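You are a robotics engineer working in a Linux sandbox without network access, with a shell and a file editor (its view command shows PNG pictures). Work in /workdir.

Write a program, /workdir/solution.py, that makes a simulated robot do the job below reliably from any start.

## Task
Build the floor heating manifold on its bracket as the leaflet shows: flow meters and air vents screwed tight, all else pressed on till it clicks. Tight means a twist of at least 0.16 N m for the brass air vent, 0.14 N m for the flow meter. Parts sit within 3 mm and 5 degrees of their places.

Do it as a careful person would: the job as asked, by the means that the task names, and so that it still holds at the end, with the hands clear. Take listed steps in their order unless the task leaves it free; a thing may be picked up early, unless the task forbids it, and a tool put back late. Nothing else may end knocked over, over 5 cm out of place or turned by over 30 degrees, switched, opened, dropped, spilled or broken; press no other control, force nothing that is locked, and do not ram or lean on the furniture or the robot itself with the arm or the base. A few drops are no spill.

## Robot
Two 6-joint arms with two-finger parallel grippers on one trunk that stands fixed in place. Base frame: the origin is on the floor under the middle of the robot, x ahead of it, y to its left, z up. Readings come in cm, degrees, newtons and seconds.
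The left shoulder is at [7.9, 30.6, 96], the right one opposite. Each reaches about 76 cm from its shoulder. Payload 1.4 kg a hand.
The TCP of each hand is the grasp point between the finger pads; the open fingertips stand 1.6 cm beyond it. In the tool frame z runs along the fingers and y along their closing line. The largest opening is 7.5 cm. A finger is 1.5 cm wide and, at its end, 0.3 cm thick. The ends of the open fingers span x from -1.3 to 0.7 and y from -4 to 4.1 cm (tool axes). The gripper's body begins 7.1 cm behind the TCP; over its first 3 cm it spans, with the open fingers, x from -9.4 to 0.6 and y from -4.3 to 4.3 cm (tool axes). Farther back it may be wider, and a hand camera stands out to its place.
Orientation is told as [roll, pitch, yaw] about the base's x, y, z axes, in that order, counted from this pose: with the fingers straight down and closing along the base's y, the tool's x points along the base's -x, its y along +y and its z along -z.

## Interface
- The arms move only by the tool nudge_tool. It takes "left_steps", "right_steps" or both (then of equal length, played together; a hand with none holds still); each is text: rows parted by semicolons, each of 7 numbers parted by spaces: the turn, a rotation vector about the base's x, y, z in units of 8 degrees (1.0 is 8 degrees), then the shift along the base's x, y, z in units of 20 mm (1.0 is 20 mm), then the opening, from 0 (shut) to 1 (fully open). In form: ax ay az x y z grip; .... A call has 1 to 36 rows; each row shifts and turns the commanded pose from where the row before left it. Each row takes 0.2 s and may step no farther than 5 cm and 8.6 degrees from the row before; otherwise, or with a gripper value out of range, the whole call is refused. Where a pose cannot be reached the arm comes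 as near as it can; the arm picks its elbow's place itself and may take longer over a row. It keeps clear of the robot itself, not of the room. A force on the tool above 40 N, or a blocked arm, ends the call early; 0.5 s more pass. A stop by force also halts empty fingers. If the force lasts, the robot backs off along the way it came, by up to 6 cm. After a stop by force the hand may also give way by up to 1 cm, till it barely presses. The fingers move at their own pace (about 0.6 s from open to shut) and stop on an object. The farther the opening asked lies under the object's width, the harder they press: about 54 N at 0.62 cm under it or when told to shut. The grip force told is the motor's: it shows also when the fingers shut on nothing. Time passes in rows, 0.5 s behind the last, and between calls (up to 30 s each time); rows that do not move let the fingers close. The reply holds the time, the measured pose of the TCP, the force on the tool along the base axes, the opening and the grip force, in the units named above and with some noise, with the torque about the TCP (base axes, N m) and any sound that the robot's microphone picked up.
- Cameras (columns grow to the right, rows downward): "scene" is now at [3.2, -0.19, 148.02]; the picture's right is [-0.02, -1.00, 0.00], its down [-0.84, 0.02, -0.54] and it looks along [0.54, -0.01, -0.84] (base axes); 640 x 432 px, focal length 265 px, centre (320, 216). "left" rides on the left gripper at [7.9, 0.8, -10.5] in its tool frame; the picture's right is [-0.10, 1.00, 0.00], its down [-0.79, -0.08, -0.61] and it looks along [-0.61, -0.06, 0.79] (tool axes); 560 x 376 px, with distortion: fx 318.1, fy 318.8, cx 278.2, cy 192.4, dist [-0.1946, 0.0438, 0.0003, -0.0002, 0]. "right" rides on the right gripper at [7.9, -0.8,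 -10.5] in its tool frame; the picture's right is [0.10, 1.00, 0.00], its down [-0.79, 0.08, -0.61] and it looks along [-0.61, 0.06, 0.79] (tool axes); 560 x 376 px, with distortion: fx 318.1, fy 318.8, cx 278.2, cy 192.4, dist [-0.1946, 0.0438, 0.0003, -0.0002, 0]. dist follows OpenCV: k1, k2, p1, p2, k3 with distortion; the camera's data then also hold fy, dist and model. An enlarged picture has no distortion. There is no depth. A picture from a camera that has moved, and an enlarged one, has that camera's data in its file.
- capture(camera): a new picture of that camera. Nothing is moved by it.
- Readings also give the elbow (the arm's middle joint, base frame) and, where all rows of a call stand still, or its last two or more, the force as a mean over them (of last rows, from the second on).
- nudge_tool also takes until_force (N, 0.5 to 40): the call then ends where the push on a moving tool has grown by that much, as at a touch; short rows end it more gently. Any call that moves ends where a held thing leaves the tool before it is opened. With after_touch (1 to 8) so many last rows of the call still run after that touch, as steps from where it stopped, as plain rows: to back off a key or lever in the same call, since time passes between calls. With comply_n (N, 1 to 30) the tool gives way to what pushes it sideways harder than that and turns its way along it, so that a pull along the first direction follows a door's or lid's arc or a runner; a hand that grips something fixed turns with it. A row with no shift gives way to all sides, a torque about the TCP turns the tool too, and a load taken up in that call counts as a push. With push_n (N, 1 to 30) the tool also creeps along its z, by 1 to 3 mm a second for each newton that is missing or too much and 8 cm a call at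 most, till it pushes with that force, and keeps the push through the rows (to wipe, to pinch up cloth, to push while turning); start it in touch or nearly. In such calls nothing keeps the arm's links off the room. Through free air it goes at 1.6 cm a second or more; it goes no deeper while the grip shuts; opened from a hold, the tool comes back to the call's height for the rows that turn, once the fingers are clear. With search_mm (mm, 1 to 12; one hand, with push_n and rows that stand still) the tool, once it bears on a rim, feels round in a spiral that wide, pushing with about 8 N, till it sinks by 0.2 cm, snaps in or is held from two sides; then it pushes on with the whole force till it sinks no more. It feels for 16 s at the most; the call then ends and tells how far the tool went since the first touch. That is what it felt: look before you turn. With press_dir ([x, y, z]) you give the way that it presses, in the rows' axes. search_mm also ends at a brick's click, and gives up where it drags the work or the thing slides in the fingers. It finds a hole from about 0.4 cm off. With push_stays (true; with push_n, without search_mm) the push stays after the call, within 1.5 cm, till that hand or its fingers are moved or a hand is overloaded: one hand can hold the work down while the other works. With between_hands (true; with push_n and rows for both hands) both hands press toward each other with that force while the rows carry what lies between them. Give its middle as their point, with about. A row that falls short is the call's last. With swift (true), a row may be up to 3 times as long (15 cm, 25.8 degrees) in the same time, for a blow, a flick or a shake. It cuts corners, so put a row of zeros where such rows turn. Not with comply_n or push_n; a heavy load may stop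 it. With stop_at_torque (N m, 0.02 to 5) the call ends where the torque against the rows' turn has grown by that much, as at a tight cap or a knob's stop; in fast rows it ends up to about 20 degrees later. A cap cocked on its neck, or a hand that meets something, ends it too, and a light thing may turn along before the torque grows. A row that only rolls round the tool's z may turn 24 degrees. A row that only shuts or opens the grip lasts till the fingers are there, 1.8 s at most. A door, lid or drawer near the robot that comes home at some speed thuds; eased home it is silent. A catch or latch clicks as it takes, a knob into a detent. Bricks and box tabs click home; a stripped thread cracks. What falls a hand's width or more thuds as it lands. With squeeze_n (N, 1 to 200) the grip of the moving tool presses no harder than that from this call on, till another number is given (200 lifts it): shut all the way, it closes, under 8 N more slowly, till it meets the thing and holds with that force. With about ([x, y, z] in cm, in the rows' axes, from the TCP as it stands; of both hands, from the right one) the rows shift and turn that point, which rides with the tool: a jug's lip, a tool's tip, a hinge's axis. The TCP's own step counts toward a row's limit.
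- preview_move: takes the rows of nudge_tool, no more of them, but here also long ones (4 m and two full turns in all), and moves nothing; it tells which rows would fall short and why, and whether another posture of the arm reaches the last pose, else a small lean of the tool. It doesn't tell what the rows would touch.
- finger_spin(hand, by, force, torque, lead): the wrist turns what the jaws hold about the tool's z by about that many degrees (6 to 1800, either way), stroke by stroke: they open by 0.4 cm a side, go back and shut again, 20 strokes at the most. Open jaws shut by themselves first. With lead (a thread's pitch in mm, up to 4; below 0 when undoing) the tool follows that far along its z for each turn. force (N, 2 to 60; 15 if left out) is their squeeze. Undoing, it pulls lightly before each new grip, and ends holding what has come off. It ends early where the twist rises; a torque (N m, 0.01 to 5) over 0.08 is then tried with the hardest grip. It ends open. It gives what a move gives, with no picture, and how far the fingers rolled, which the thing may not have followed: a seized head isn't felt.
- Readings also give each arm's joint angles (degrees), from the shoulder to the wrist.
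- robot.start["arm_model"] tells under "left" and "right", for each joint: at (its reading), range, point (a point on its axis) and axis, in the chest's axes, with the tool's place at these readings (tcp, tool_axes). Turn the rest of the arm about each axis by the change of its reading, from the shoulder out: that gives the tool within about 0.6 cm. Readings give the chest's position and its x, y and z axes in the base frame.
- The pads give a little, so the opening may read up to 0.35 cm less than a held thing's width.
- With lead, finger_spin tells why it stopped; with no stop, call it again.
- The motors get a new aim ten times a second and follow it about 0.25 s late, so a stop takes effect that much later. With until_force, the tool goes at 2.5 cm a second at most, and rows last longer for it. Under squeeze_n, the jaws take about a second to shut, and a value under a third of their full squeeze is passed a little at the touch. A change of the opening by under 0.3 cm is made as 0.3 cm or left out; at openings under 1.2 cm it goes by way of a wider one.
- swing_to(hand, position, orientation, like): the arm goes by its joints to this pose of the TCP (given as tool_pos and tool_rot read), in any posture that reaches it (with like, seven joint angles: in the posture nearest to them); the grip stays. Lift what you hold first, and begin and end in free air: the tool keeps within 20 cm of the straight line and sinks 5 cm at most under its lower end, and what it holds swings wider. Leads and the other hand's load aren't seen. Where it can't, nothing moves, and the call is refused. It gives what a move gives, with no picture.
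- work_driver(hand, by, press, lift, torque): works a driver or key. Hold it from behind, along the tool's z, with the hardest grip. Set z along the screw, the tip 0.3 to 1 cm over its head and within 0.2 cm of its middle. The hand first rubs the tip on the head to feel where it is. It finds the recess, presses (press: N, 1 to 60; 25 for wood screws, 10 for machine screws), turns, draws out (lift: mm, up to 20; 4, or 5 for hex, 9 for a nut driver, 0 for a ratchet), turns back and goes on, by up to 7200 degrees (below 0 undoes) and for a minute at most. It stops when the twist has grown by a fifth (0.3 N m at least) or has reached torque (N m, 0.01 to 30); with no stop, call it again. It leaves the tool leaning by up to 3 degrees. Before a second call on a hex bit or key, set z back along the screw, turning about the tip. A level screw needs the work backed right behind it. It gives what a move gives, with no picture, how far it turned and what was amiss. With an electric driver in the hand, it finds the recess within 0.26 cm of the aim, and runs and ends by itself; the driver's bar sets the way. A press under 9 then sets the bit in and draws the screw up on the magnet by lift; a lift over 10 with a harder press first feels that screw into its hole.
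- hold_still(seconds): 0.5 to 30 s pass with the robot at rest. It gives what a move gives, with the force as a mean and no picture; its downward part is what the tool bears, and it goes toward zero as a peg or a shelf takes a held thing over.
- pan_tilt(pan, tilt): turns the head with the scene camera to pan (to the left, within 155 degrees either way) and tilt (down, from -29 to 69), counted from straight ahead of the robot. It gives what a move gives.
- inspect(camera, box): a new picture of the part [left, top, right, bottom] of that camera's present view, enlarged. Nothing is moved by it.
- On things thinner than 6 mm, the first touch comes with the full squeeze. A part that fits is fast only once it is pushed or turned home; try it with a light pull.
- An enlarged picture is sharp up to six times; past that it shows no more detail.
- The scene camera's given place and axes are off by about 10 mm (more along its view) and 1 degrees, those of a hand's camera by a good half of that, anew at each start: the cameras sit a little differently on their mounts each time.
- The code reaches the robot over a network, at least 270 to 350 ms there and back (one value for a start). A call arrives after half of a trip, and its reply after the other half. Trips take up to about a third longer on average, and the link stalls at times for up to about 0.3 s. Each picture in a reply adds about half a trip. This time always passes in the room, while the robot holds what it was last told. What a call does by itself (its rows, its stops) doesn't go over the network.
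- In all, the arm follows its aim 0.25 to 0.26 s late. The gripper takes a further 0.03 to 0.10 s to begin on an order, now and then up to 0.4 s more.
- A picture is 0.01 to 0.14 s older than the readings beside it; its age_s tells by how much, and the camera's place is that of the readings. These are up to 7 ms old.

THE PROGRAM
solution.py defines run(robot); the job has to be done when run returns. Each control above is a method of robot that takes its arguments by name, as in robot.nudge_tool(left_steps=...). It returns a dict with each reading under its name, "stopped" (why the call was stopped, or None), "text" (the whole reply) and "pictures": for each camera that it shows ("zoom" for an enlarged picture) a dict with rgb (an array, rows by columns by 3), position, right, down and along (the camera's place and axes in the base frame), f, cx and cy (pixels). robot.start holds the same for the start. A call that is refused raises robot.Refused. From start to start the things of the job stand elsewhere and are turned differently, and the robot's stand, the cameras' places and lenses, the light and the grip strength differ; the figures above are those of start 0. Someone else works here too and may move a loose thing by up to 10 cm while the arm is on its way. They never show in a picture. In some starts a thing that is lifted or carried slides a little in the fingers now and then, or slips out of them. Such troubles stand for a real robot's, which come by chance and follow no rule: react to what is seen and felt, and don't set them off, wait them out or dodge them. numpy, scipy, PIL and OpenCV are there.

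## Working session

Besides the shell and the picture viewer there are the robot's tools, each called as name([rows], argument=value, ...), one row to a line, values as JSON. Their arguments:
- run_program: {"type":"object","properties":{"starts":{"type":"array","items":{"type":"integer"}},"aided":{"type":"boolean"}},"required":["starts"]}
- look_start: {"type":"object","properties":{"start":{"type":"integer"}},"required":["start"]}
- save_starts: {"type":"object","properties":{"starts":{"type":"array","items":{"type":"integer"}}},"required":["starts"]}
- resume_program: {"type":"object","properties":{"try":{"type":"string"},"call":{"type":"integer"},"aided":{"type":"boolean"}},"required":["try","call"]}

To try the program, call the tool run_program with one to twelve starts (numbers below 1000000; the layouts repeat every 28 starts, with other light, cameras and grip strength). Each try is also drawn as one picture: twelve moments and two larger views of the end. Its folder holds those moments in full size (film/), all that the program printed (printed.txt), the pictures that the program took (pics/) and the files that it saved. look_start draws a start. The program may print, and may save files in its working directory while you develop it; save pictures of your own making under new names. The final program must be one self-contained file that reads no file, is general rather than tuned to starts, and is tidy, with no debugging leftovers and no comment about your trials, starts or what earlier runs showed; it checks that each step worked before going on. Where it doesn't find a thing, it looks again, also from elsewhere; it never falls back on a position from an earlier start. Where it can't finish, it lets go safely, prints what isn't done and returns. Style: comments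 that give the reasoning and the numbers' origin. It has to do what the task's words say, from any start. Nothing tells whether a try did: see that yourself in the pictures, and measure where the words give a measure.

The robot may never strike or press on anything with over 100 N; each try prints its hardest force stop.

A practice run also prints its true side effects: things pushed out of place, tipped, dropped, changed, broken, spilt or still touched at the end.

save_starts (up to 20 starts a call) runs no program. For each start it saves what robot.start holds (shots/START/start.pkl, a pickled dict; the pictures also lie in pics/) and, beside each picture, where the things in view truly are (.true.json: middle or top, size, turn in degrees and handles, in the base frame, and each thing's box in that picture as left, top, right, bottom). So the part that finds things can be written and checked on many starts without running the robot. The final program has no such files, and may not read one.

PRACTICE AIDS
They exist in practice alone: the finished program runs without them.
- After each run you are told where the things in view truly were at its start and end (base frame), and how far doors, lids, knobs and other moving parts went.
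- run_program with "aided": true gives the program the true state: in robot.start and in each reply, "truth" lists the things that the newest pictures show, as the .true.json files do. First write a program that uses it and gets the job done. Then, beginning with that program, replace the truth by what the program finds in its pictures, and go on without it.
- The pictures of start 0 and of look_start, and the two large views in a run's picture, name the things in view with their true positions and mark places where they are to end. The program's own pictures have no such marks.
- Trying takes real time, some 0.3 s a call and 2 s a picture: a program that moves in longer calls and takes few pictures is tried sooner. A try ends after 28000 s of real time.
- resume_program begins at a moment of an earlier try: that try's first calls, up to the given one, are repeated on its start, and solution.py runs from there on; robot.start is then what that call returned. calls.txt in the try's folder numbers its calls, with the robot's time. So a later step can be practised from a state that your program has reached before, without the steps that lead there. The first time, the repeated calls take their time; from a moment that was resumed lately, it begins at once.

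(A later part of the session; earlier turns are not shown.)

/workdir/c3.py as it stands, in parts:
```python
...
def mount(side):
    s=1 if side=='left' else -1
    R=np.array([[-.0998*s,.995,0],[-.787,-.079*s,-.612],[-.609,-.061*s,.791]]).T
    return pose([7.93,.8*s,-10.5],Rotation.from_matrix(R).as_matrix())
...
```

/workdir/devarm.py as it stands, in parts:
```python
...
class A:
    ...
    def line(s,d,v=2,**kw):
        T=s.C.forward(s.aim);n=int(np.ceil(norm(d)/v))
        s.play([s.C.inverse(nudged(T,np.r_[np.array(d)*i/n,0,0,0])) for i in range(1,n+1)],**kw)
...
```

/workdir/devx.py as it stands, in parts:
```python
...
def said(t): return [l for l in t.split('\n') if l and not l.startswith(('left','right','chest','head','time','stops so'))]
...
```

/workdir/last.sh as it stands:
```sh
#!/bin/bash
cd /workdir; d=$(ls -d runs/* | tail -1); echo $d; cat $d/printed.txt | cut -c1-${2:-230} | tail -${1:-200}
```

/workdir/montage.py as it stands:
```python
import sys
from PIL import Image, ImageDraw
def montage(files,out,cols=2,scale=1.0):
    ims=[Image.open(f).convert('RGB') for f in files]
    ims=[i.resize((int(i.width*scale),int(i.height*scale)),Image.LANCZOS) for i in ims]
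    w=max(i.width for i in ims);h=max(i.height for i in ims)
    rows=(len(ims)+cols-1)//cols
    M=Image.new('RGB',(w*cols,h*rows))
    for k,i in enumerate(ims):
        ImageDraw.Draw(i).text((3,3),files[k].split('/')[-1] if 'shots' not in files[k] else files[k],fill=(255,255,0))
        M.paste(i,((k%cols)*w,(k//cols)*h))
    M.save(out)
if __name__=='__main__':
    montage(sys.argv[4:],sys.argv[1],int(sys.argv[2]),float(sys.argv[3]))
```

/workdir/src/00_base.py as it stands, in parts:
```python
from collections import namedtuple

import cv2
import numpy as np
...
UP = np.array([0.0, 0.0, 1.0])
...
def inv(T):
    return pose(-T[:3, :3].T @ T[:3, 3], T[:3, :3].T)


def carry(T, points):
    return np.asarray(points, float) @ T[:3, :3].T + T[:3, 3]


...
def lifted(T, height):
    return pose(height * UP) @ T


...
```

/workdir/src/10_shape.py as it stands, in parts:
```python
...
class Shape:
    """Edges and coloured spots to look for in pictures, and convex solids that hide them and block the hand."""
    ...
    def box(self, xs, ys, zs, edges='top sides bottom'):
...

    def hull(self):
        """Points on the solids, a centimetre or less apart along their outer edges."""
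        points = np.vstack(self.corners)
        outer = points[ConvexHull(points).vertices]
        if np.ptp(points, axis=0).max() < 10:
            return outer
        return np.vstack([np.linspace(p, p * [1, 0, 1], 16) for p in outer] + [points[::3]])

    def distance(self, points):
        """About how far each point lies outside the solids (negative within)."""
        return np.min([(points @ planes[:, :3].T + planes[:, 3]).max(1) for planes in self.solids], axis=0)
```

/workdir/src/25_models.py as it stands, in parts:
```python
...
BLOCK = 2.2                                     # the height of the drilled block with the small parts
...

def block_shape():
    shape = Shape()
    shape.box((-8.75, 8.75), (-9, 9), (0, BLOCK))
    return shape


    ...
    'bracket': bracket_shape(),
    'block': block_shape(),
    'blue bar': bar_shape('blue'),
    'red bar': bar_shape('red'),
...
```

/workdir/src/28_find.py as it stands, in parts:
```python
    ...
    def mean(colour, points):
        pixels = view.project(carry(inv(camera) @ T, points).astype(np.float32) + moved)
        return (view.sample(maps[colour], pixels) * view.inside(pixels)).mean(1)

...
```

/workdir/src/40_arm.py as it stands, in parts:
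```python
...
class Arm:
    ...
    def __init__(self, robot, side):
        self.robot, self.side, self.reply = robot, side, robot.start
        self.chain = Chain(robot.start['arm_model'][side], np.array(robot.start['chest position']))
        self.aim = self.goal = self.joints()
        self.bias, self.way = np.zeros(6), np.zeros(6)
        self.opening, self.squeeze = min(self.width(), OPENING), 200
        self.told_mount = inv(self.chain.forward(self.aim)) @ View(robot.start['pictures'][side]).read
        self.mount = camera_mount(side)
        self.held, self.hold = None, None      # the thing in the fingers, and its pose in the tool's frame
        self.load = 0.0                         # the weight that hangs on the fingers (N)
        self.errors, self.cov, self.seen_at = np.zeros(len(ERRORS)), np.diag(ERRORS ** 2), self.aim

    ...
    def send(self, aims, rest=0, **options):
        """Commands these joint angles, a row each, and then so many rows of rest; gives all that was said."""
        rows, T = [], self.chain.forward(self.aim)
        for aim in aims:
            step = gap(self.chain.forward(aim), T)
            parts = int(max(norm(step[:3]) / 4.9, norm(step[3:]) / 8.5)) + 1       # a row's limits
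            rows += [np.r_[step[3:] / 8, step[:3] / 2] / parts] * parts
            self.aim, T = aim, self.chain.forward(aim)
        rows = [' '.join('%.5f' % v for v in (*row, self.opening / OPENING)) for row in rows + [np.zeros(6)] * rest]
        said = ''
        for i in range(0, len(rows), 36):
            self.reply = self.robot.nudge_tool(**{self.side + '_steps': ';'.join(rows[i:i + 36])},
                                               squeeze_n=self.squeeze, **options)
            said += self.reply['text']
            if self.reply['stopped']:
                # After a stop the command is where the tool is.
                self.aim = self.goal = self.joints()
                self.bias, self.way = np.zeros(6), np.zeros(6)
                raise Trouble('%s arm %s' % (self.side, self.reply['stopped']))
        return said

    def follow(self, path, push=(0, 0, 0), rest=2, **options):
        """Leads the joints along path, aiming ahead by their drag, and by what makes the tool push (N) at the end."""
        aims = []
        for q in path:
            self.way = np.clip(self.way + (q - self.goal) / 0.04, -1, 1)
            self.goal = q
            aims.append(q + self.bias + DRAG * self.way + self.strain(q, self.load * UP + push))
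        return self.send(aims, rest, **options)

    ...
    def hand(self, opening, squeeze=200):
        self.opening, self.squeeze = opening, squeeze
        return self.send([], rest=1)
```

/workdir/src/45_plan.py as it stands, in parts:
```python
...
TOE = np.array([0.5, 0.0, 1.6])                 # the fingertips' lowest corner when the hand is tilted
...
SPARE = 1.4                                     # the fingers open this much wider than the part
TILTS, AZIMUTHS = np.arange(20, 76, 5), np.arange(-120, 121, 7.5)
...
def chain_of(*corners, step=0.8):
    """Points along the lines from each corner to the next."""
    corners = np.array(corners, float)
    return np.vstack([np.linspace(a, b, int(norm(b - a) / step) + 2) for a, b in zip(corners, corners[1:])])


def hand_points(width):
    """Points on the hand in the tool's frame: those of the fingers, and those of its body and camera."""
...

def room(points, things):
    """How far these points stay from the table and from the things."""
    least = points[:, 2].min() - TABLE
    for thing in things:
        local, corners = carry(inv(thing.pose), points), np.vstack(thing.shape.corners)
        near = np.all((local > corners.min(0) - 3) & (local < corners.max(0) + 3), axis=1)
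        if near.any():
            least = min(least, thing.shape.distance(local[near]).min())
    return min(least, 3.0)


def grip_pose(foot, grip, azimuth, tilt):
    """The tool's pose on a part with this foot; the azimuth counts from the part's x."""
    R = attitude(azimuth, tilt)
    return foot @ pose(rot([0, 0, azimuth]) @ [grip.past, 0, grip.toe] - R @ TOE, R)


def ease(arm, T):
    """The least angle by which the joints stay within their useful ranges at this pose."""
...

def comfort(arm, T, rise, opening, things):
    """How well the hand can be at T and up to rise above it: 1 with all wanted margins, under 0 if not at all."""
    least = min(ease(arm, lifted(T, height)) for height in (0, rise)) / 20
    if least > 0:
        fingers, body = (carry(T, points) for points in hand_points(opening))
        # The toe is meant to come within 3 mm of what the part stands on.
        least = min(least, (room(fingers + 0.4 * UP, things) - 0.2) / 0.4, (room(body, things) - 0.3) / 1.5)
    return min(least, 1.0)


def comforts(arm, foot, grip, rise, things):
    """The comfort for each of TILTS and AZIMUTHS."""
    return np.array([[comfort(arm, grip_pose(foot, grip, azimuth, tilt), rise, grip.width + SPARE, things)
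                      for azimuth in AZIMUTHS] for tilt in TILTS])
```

resume_program(try="022_start0", call=275, aided=true)

```text
start 0: the program crashed; ended at 650 s after 75 calls; force stops 0; side effects: none; picture: runs/023_start0/film.png
truly, at the start (base frame, cm): red flow bar middle [49.3, 28.2, 78.3], turned 23.0 degrees; blue return bar middle [52.4, 20.8, 78.3], turned 23.0 degrees; flow meter middle [68.7, -28.8, 78.6], turned -97.0 degrees; flow meter middle [68.0, -34.7, 78.6], turned -97.0 degrees; flow meter middle [67.2, -40.7, 78.6], turned -97.0 degrees; red locking collar middle [45.2, 4.8, 74.9], turned -81.0 degrees; red locking collar middle [41.5, -7.4, 74.9], turned -108.0 degrees; red locking collar middle [44.7, -14.5, 74.9], turned -66.0 degrees; brass air vent middle [62.7, -28.1, 78.3], turned -97.0 degrees; brass air vent middle [61.3, -40.0, 78.3], turned -97.0 degrees; white valve head middle [44.8, -20.9, 76.7], turned -63.0 degrees; white valve head middle [46.9, -34.9, 76.7], turned -100.0 degrees; white valve head middle [43.7, -44.6, 76.7], turned -88.0 degrees; red thermometer middle [56.2, -27.3, 75.8], turned -97.0 degrees; blue thermometer middle [54.8, -39.2, 75.8], turned -97.0 degrees; bar rest middle [51.5, 24.8, 75.3], turned -67.0 degrees
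truly, at the end (base frame, cm): red flow bar middle [62.5, -5.7, 84.3], turned -90.0 degrees; blue return bar middle [52.3, 20.9, 78.3], turned 23.0 degrees; flow meter middle [62.5, -6.5, 89.0], turned -56.0 degrees; flow meter middle [68.0, -34.7, 78.6], turned -97.0 degrees; flow meter middle [67.2, -40.7, 78.6], turned -97.0 degrees; red locking collar middle [45.2, 4.8, 74.9], turned -81.0 degrees; red locking collar middle [62.5, -6.5, 88.0], turned -72.0 degrees; red locking collar middle [44.7, -14.5, 74.9], turned -66.0 degrees; brass air vent middle [62.7, -28.1, 78.3], turned -97.0 degrees; brass air vent middle [61.3, -40.0, 78.3], turned -97.0 degrees; white valve head middle [52.1, -11.9, 81.2], turned 27.0 degrees; white valve head middle [46.9, -34.9, 76.7], turned -100.0 degrees; white valve head middle [43.7, -44.6, 76.7], turned -88.0 degrees; red thermometer middle [56.2, -27.3, 75.8], turned -97.0 degrees; blue thermometer middle [54.8, -39.2, 75.8], turned -97.0 degrees; drilled parts block middle [61.7, -34.0, 75.1], turned -97.0 degrees
6, -6.5, 91.2] yaw -79.0 tilt 1 z [90.2, 92.1];
valve head 0.8989533180079723 (Grip(toe=1.8, past=0.6, width=4.0), np.int64(30), np.float64(-45.0), np.float64(45.0))
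[314 590]   thing valve head 0.76 227 [ 0.03  0.    0.08  0.25  0.42  0.   -0.14 -0.02 -0.  ]
[316 593]   thing valve head 0.71 277 [-0.03  0.09  0.07  0.21  0.07 -0.    0.04 -0.17  0.  ]
[318 597]   width 3.89
[319 597]   held 0.78 255 [ 0.02 -0.   -0.05 -0.06 -0.07  0.02]
[323 609]   held 0.84 258 [ 0.01  0.01 -0.01  0.04  0.02  0.01]
[323 609]   hand 0.59 1183 [ 0.05 -0.06  0.01 -0.14 -0.2   0.01] [0.01 0.01 0.01]
[323 609]   off [ 0.03 -0.19  0.08 -0.34 -0.33 -0.17]
[325 611]   held 0.82 258 [ 0.   -0.   -0.02 -0.01 -0.17  0.  ]
[325 611]   hand 0.58 1180 [-0.01 -0.02 -0.02 -0.06 -0.03  0.02] [0.01 0.01 0.01]
[325 611]   off [-0.13 -0.01  0.05  0.3  -0.07 -0.03]
   TRUTH valve head [52.4, -12.0, 86.5] yaw 27.0 tilt 0 z [83.7, 89.2];
cmd 1.2 z 1.17 [-0.1  -0.39  0.13]
cmd 0.5 z 0.50 [-0.07 -0.15  0.24]
cmd -0.2 z -0.18 [-0.07 -0.22  0.14]
cmd -0.9 z -1.06 [-1.68 -0.39 -0.26]
cmd -1.6 z -1.66 [-0.21 -0.09 -0.02]
   TRUTH valve head [52.7, -12.1, 82.8] yaw 26.0 tilt 0 z [80.1, 85.5];
push 4 [-0.34 -0.24 -0.54] [-0.4  -0.15 -0.24]
push 8 [-0.87 -0.52 -1.14] [-0.13  0.77 -0.78]
push 12 [-1.17 -0.55 -1.41] [0.8  1.19 1.27]
push 16 [-1.28 -0.61 -1.5 ] [1.27 1.58 3.73]
push 20 [-1.43 -0.66 -1.63] [1.83 1.78 9.27]
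push 25 [-1.51 -0.66 -1.74] [ 2.12  1.15 13.7 ]
push 30 [-1.76 -0.77 -1.99] [ 2.03  1.93 17.5 ]
   TRUTH valve head [52.4, -12.0, 82.1] yaw 27.0 tilt 0 z [79.4, 84.8];
blue thermometer 0.7584422646180737 (Grip(toe=2.25, past=0.15, width=4.0), np.int64(45), np.float64(-37.5), np.float64(37.5))
[348 647]   thing blue thermometer 0.72 136 [ 0.    0.05 -0.02  0.08 -0.16  0.01 -0.   -0.37  0.  ]
[350 650]   thing blue thermometer 0.9 28 [ 0.01  0.01  0.   -0.   -0.02  0.   -0.01 -0.03  0.  ]
Traceback (most recent call last):
  File "solution.py", line 1264, in run
    p,S=probe(c,R,m,S,e);c.release(R,p.grip.width);m.fixed=True
        ~~~~~^^^^^^^^^^^
  File "solution.py", line 1245, in probe
    c.take(m,p)
    ~~~~~~^^^^^
  File "solution.py", line 1162, in take
    raise Trouble('the %s is not where it was' % thing.name)
devns.Trouble: the blue thermometer is not where it was
```

```bash
cd /workdir && ./last.sh 150 | head -n 60
```

```text
runs/023_start0
collar 0.9977952416968314 (Grip(toe=0.3, past=0.3, width=3.2), np.int64(45), np.float64(-7.5), np.float64(22.5))
[278 531]   thing collar 0.86 102 [ 0.05 -0.02  0.07 -0.09  0.28 -0.   -0.24  0.07  0.  ]
[280 534]   thing collar 0.86 132 [-0.09  0.11  0.01 -0.    0.19 -0.    0.1  -0.13  0.  ]
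[282 538]   width 3.25
[283 538]   held 0.82 112 [ 0.01 -0.03  0.09  0.08  1.   -0.21]
[290 552]   held 0.81 110 [-0.02 -0.01  0.05  0.05  0.64 -0.09]
[290 552]   hand 0.78 533 [-0.   -0.01 -0.02  0.12 -0.2   0.2 ] [0.03 0.01 0.02]
[290 552]   off [ 0.17  0.23  0.27 -0.05  0.21  0.36]
[292 554]   held 0.83 111 [-0.   -0.01  0.    0.13  0.03 -0.18]
[292 554]   hand 0.77 556 [-0.16  0.19 -0.09  0.05  0.05  0.3 ] [0.03 0.01 0.02]
[292 554]   off [-0.11 -0.02 -0.01 -0.07  0.16 -0.11]
   TRUTH collar [62.5, -6.3, 93.5] yaw -79.0 tilt 1 z [92.5, 94.4];
cmd 3.4 z 3.40 [ 0.12 -0.09  1.15]
cmd 2.7 z 2.77 [-0.02 -0.18  1.15]
cmd 2.0 z 2.03 [-1.67 -0.61  5.32]
cmd 1.3 z 1.85 [-6.07 -2.75 11.78]
   TRUTH collar [62.6, -6.4, 91.5] yaw -79.0 tilt 2 z [90.5, 92.5];
push 4 [-0.24 -0.11 -0.14] [-0.69 -0.68 -1.14]
push 8 [-0.37 -0.02 -0.53] [3.94 1.66 1.29]
push 12 [-0.55 -0.05 -0.82] [6.57 2.58 3.59]
push 16 [-0.61 -0.15 -1.33] [6.92 2.57 3.7 ]
push 20 [-0.7  -0.1  -1.68] [10.96  3.92  4.58]
push 25 [-0.77 -0.15 -2.3 ] [15.39  6.06  6.69]
push 30 [-0.79 -0.17 -2.48] [13.36  4.87  6.7 ]
   TRUTH collar [62.6, -6.5, 91.2] yaw -79.0 tilt 1 z [90.2, 92.1];
valve head 0.8989533180079723 (Grip(toe=1.8, past=0.6, width=4.0), np.int64(30), np.float64(-45.0), np.float64(45.0))
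[314 590]   thing valve head 0.76 227 [ 0.03  0.    0.08  0.25  0.42  0.   -0.14 -0.02 -0.  ]
[316 593]   thing valve head 0.71 277 [-0.03  0.09  0.07  0.21  0.07 -0.    0.04 -0.17  0.  ]
[318 597]   width 3.89
[319 597]   held 0.78 255 [ 0.02 -0.   -0.05 -0.06 -0.07  0.02]
[323 609]   held 0.84 258 [ 0.01  0.01 -0.01  0.04  0.02  0.01]
[323 609]   hand 0.59 1183 [ 0.05 -0.06  0.01 -0.14 -0.2   0.01] [0.01 0.01 0.01]
[323 609]   off [ 0.03 -0.19  0.08 -0.34 -0.33 -0.17]
[325 611]   held 0.82 258 [ 0.   -0.   -0.02 -0.01 -0.17  0.  ]
[325 611]   hand 0.58 1180 [-0.01 -0.02 -0.02 -0.06 -0.03  0.02] [0.01 0.01 0.01]
[325 611]   off [-0.13 -0.01  0.05  0.3  -0.07 -0.03]
   TRUTH valve head [52.4, -12.0, 86.5] yaw 27.0 tilt 0 z [83.7, 89.2];
cmd 1.2 z 1.17 [-0.1  -0.39  0.13]
cmd 0.5 z 0.50 [-0.07 -0.15  0.24]
cmd -0.2 z -0.18 [-0.07 -0.22  0.14]
cmd -0.9 z -1.06 [-1.68 -0.39 -0.26]
cmd -1.6 z -1.66 [-0.21 -0.09 -0.02]
   TRUTH valve head [52.7, -12.1, 82.8] yaw 26.0 tilt 0 z [80.1, 85.5];
push 4 [-0.34 -0.24 -0.54] [-0.4  -0.15 -0.24]
push 8 [-0.87 -0.52 -1.14] [-0.13  0.77 -0.78]
push 12 [-1.17 -0.55 -1.41] [0.8  1.19 1.27]
push 16 [-1.28 -0.61 -1.5 ] [1.27 1.58 3.73]
push 20 [-1.43 -0.66 -1.63] [1.83 1.78 9.27]
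push 25 [-1.51 -0.66 -1.74] [ 2.12  1.15 13.7 ]
push 30 [-1.76 -0.77 -1.99] [ 2.03  1.93 17.5 ]
   TRUTH valve head [52.4, -12.0, 82.1] yaw 27.0 tilt 0 z [79.4, 84.8];
blue thermometer 0.7584422646180737 (Grip(toe=2.25, past=0.15, width=4.0), np.int64(45), np.float64(-37.5), np.float64(37.5))
[348 647]   thing blue thermometer 0.72 136 [ 0.    0.05 -0.02  0.08 -0.16  0.01 -0.   -0.37  0.  ]
[350 650]   thing blue thermometer 0.9 28 [ 0.01  0.01  0.   -0.   -0.02  0.   -0.01 -0.03  0.  ]
Traceback (most recent call last):
```

```bash
cd /workdir
ls runs/023*/pics/*zoom.png | tail -4; python montage.py tmp/m.png 2 0.9 $(ls runs/023*/pics/*zoom.png | tail -4 | head -2) $(ls runs/023*/pics/*right.png | tail -2)
```

```text
runs/023_start0/pics/343_zoom.png
runs/023_start0/pics/359_zoom.png
runs/023_start0/pics/378_zoom.png
runs/023_start0/pics/394_zoom.png
```

View /workdir/tmp/m.png

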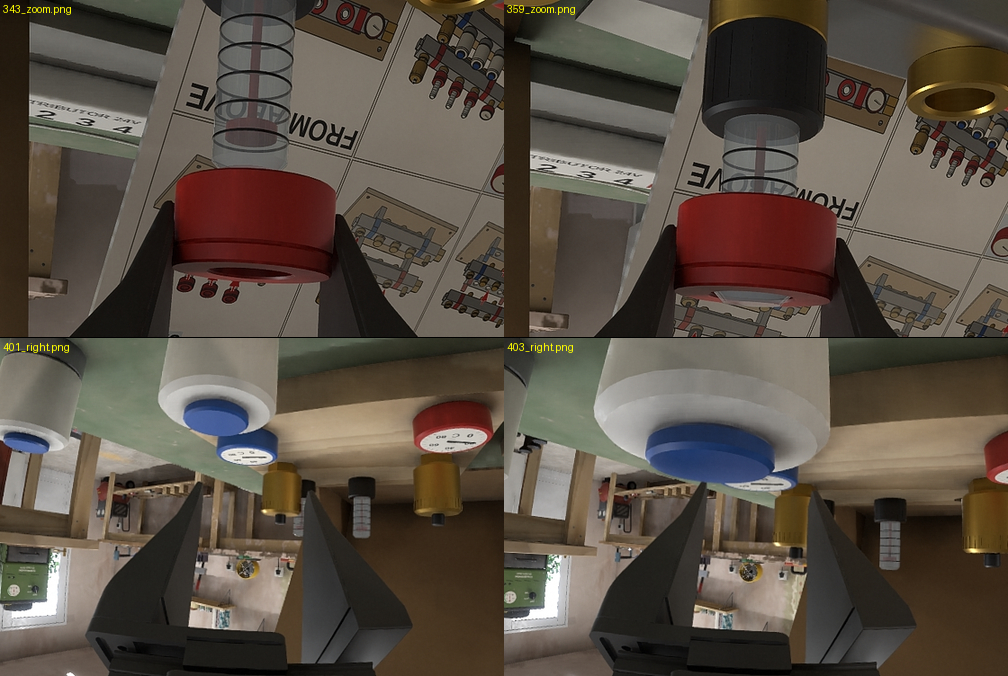

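```bash
cd /workdir && python - <<'EOF'
s=open('src/45_plan.py').read()
s=s.replace('''def comfort(arm, T, rise, opening, things):
    """How well the hand can be at T and up to rise above it: 1 with all wanted margins, under 0 if not at all."""
    least = min(ease(arm, lifted(T, height)) for height in (0, rise)) / 20
    if least > 0:
        fingers, body = (carry(T, points) for points in hand_points(opening))
        # The toe is meant to come within 3 mm of what the part stands on.
        least = min(least, (room(fingers + 0.4 * UP, things) - 0.2) / 0.4, (room(body, things) - 0.3) / 1.5)
    return min(least, 1.0)


def comforts(arm, foot, grip, rise, things):
    """The comfort for each of TILTS and AZIMUTHS."""
    return np.array([[comfort(arm, grip_pose(foot, grip, azimuth, tilt), rise, grip.width + SPARE, things)
                      for azimuth in AZIMUTHS] for tilt in TILTS])
''','''def comforts(arm, foot, grip, rise, things, tilts=TILTS, looking=True):
    """For each of TILTS and AZIMUTHS, how well the hand can hold a part with this foot, and up to rise above it:
    1 with all the margins wished for, and 0 if not at all."""
    fingers, body = hand_points(grip.width + SPARE)
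    sight = chain_of(arm.mount[:3, 3], TOE, step=1.5)[:-2]
    things = [thing for thing in things if room(foot[None, :3, 3], [thing], 22) < 22]
    table = np.zeros((len(TILTS), len(AZIMUTHS)))
    for i, j in np.ndindex(table.shape):
        T = grip_pose(foot, grip, AZIMUTHS[j], TILTS[i])
        least = ease(arm, lifted(T, rise)) / 20 if TILTS[i] in tilts else 0
        if least > 0:
            least = min(least, ease(arm, T) / 20, (room(carry(T, body), things) - 0.3) / 1.5)
        if least > 0:                           # the toe is meant to come close to what the part stands on
            least = min(least, (room(carry(T, fingers) + 0.4 * UP, things) - 0.2) / 0.4)
        if least > 0 and looking:
            least = min(least, max(0.15, 0.3 + room(carry(T, sight), things)))
        table[i, j] = np.clip(least, 0, 1)
    return table
''')
old=s[s.index('def room('):s.index('def grip_pose')]
s=s.replace(old,'''def room(points, things, far=3.0):
    """How far these points stay from the things, if that is less than far."""
    least = far
    for thing in things:
        local, (low, high) = carry(inv(thing.pose), points), thing.shape.bounds()
        near = np.all((local > low - least) & (local < high + least), axis=1) if least > 0 else []
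        if np.any(near):
            least = min(least, thing.shape.distance(local[near]).min())
    return least


''')
open('src/45_plan.py','w').write(s)

s=open('src/10_shape.py').read()
s=s.replace('''    def hull(self):''','''    @cache
    def bounds(self):
        points = np.vstack(self.corners)
        return points.min(0), points.max(0)

    def middle(self):
        return np.mean(self.bounds(), axis=0)

    def large(self):
        return np.ptp(self.bounds(), axis=0).max() > 10

    @cache
    def hull(self):''')
s=s.replace("        if np.ptp(points, axis=0).max() < 10:\n            return outer","        if not self.large():\n            return outer")
open('src/10_shape.py','w').write(s)
s=open('src/00_base.py').read()
s=s.replace("from collections import namedtuple\n","from collections import namedtuple\nfrom functools import cache\n")
open('src/00_base.py','w').write(s)

s=open('src/25_models.py').read()
s=s.replace('''def block_shape():
    shape = Shape()
    shape.box((-8.75, 8.75), (-9, 9), (0, BLOCK))
    return shape
''','''def slab_shape(length, width, bottom, top):
    shape = Shape()
    shape.box((-length / 2, length / 2), (-width / 2, width / 2), (bottom, top))
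    return shape
''')
s=s.replace("    'block': block_shape(),\n","    'table': slab_shape(200, 200, -50, 0),\n    'block': slab_shape(17.5, 18, 0, BLOCK),\n    'rest': slab_shape(15, 22, 0, 2.6),\n")
open('src/25_models.py','w').write(s)

s=open('src/40_arm.py').read()
s=s.replace("""        said = ''
""","").replace("""            said += self.reply['text']
""","""            self.heard += ' '.join(line for line in self.reply['text'].split('\\n') if line.startswith('heard'))
""").replace("""        return said
""","").replace("; gives all that was said.",".")
s=s.replace("        return self.send(aims, rest, **options)","        self.send(aims, rest, **options)").replace("        return self.send([], rest=1)","        self.send([], rest=1)")
s=s.replace("""        self.load = 0.0 ""","""        self.heard = ''                         # the sounds during its moves, since this was last cleared
        self.load = 0.0 """)
open('src/40_arm.py','w').write(s)
EOF
sed -n '/def survey/,/hands. cameras/p' src/50_cell.py | head -5; grep -n "TABLE" src/45_plan.py src/50_cell.py
```

```text
    def survey(self):
        """Finds all loose things anew; both arms must be parked."""
        views = [self.head_view([52, y, TABLE], 58) for y in (24, -5, -34)]
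        maps = [colour_maps(view, self.cast) for view in views]
        self.things = [thing for thing in self.things if thing.fixed]
src/50_cell.py:43:            view = self.head_view([55, y, TABLE], 62)
src/50_cell.py:45:                         [flat([0, 0, TABLE], yaw) for yaw in range(-40, 41, 4)], 2)
src/50_cell.py:52:        self.bracket = Thing('bracket', flat([*seen[:2, 3], TABLE], yaw_of(seen)), fixed=True)
src/50_cell.py:59:        views = [self.head_view([52, y, TABLE], 58) for y in (24, -5, -34)]
src/50_cell.py:65:            rests = [flat([0, 0, TABLE + STOCK[name]], yaw) for yaw in yaws]
src/50_cell.py:71:                    self.things.append(Thing(name, flat([*T[:2, 3], TABLE + STOCK[name]], yaw_of(T))))
```

```bash
cd /workdir && ls && wc -l src/*.py && cat mk.sh last.sh && cat src/00_base.py src/10_shape.py
```

```text
__pycache__
c1.py
c2.py
c3.py
c4.py
c5.py
c6.py
cal.py
dev.py
devarm.py
devx.py
exp.py
kin.py
last.sh
lib.py
mk.sh
montage.py
pics
runs
shots
solution.py
src
start0
t1.py
t2.py
t3.py
t4.py
t5.py
t6.py
t7.py
t8.py
t9.py
tmp
util.py
   83 src/00_base.py
  119 src/10_shape.py
  199 src/20_view.py
  148 src/25_models.py
   69 src/28_find.py
   63 src/30_chain.py
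  173 src/40_arm.py
   97 src/45_plan.py
  170 src/50_cell.py
   95 src/60_fitter.py
 1216 total
#!/bin/bash
cd /workdir; cat src/[0-8]*.py devx.py exp.py > solution.py; python -m py_compile solution.py
#!/bin/bash
cd /workdir; d=$(ls -d runs/* | tail -1); echo $d; cat $d/printed.txt | cut -c1-${2:-230} | tail -${1:-200}
from collections import namedtuple
from functools import cache

import cv2
import numpy as np
from scipy.spatial import ConvexHull
from scipy.spatial.transform import Rotation

UP = np.array([0.0, 0.0, 1.0])
FINGERS_DOWN = np.diag([-1.0, 1.0, -1.0])       # the tool's axes at roll = pitch = yaw = 0


# ---------------------------------------------------------------- poses (4 x 4, cm and degrees)

def rot(vector):
    """The rotation by a rotation vector in degrees."""
    return cv2.Rodrigues(np.radians(np.asarray(vector, float)))[0]


def rotvec(R):
    return np.degrees(Rotation.from_matrix(R).as_rotvec())


def pose(position=(0, 0, 0), R=None):
    T = np.eye(4)
    T[:3, 3] = position
    if R is not None:
        T[:3, :3] = R
    return T


def flat(position, yaw=0.0):
    return pose(position, rot([0, 0, yaw]))


def inv(T):
    return pose(-T[:3, :3].T @ T[:3, 3], T[:3, :3].T)


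def carry(T, points):
    return np.asarray(points, float) @ T[:3, :3].T + T[:3, 3]


def nudged(T, step, about=None):
    """T turned by step[3:] about a point (its own origin if none is given) and shifted by step[:3]."""
    about = T[:3, 3] if about is None else np.asarray(about, float)
    R = rot(step[3:])
    return pose(about - R @ about + step[:3], R) @ T


def lifted(T, height):
    return pose(height * UP) @ T


def gap(goal, T):
    """The step for nudged() that takes T to goal."""
    return np.r_[goal[:3, 3] - T[:3, 3], rotvec(goal[:3, :3] @ T[:3, :3].T)]


def norm(v):
    return float(np.linalg.norm(v))


def unit(v):
    return np.asarray(v, float) / np.linalg.norm(v, axis=-1, keepdims=True)


def yaw_of(T):
    return float(np.degrees(np.arctan2(T[1, 0], T[0, 0])))


def lean_of(T):
    return float(np.degrees(np.arccos(np.clip(T[2, 2], -1, 1))))


def wrap(angle):
    return (angle + 180.0) % 360.0 - 180.0


def attitude(azimuth, tilt):
    """Tool axes with a level closing line, the fingers raised by tilt from straight down toward azimuth."""
    return rot([0, 0, azimuth]) @ rot([0, -tilt, 0]) @ FINGERS_DOWN


# ---------------------------------------------------------------- shapes: visible edges and solid bodies

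class Shape:
    """Edges and coloured spots to look for in pictures, and convex solids that hide them and block the hand."""

    def __init__(self):
        self.lines, self.rings, self.cones, self.solids, self.corners, self.spots = [], [], [], [], [], {}

    def solid(self, corners):
        corners = np.asarray(corners, float)
        self.corners.append(corners)
        self.solids.append(np.unique(ConvexHull(corners).equations.round(7), axis=0))

    def outline(self, corners, closed=True):
        corners = np.asarray(corners, float)
        ends = np.roll(corners, -1, axis=0)
        self.lines += list(zip(corners, ends))[:len(corners) - (not closed)]

    def box(self, xs, ys, zs, edges='top sides bottom'):
        level = [[(xs[i], ys[j], z) for i, j in ((0, 0), (0, 1), (1, 1), (1, 0))] for z in zs]
        self.solid(level[0] + level[1])
        if 'bottom' in edges:
            self.outline(level[0])
        if 'top' in edges:
            self.outline(level[1])
        if 'sides' in edges:
            self.lines += [(np.array(a, float), np.array(b, float)) for a, b in zip(*level)]

    def ring(self, radius, z, at=(0, 0)):
        self.rings.append((at[0], at[1], z, radius))

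    def paint(self, colour, point, normal=UP):
        self.spots.setdefault(colour, []).append(np.r_[point, normal])

    def paint_round(self, colour, radius, z, normal, at=(0, 0)):
        """Spots all round; normal is given as (outward, upward)."""
        for a in np.arange(12) * np.pi / 6:
            out = np.array([np.cos(a), np.sin(a), 0])
            self.paint(colour, np.r_[at, z] + radius * out, normal[0] * out + normal[1] * UP)

    def lathe(self, profile, at=(0, 0), rings=None):
        """A turned body from (radius, z) pairs; rings names the pairs that show as edges (all if None)."""
        turn = np.arange(20) * np.pi / 10
        for i, (r, z) in enumerate(profile):
            if rings is None or i in rings:
                self.ring(r, z, at)
        for (r0, z0), (r1, z1) in zip(profile, profile[1:]):
            if z1 > z0:
                self.cones.append((at[0], at[1], z0, r0, z1, r1))
                self.solid([(at[0] + r * np.cos(a), at[1] + r * np.sin(a), z)
                            for r, z in ((r0, z0), (r1, z1)) for a in turn])

    def edges(self, eye, step):
        """Points along all edges as seen from eye, with their tangents and the number of their curve."""
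        lines, curves = list(self.lines), []
        for x, y, z0, r0, z1, r1 in self.cones:
            slope = (r1 - r0) / (z1 - z0)
            cosine = (r0 + slope * (eye[2] - z0)) / max(np.hypot(eye[0] - x, eye[1] - y), 1e-6)
            if abs(cosine) < 1 and z1 - z0 > 0.25:
                for side in (-1, 1):
                    a = np.arctan2(eye[1] - y, eye[0] - x) + side * np.arccos(cosine)
                    lines.append([np.array([x + r * np.cos(a), y + r * np.sin(a), z])
                                  for r, z in ((r0, z0), (r1, z1))])
        for a, b in lines:
            n = max(2, int(norm(b - a) / step))
            share = (np.arange(n)[:, None] + 0.5) / n
            curves.append((a + share * (b - a), np.tile(unit(b - a), (n, 1))))
        for x, y, z, r in self.rings:
            n = max(10, int(2 * np.pi * r / step))
            a = np.arctan2(y - eye[1], x - eye[0]) + (np.arange(n) + 0.5) * 2 * np.pi / n
            curves.append((np.c_[x + r * np.cos(a), y + r * np.sin(a), np.full(n, z)],
                           np.c_[-np.sin(a), np.cos(a), np.zeros(n)]))
        return (np.vstack([c[0] for c in curves]), np.vstack([c[1] for c in curves]),
                np.concatenate([np.full(len(c[0]), i) for i, c in enumerate(curves)]))

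    def hides(self, points, eye, grow=-0.02):
        """Which points lie behind a solid, seen from eye (all in this shape's frame)."""
        hidden = np.zeros(len(points), bool)
        rays = eye - points
        lengths = np.einsum('ij,ij->i', rays, rays)
        for planes, corners in zip(self.solids, self.corners):
            middle = corners.mean(0)
            share = np.clip(np.einsum('ij,ij->i', middle - points, rays) / lengths, 0, 1)
            reach = np.linalg.norm(corners - middle, axis=1).max() + 2 * abs(grow)
            near = ~hidden & (np.linalg.norm(points + share[:, None] * rays - middle, axis=1) < reach)
            if near.any():
                outside = points[near] @ planes[:, :3].T + planes[:, 3] - grow
                rate = rays[near] @ planes[:, :3].T
                cut = -outside / np.where(np.abs(rate) < 1e-9, 1e-9, rate)
                enter = np.where(rate <= -1e-9, cut, 0).max(1)
                leave = np.where(rate > -1e-9, cut, 1).min(1)
                hidden[near] = leave > enter
        return hidden

    @cache
    def bounds(self):
        points = np.vstack(self.corners)
        return points.min(0), points.max(0)

    def middle(self):
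        return np.mean(self.bounds(), axis=0)

    def large(self):
        return np.ptp(self.bounds(), axis=0).max() > 10

    @cache
    def hull(self):
        """Points on the solids, a centimetre or less apart along their outer edges."""
        points = np.vstack(self.corners)
        outer = points[ConvexHull(points).vertices]
        if not self.large():
            return outer
        return np.vstack([np.linspace(p, p * [1, 0, 1], 16) for p in outer] + [points[::3]])

    def distance(self, points):
        """About how far each point lies outside the solids (negative within)."""
        return np.min([(points @ planes[:, :3].T + planes[:, 3]).max(1) for planes in self.solids], axis=0)
```

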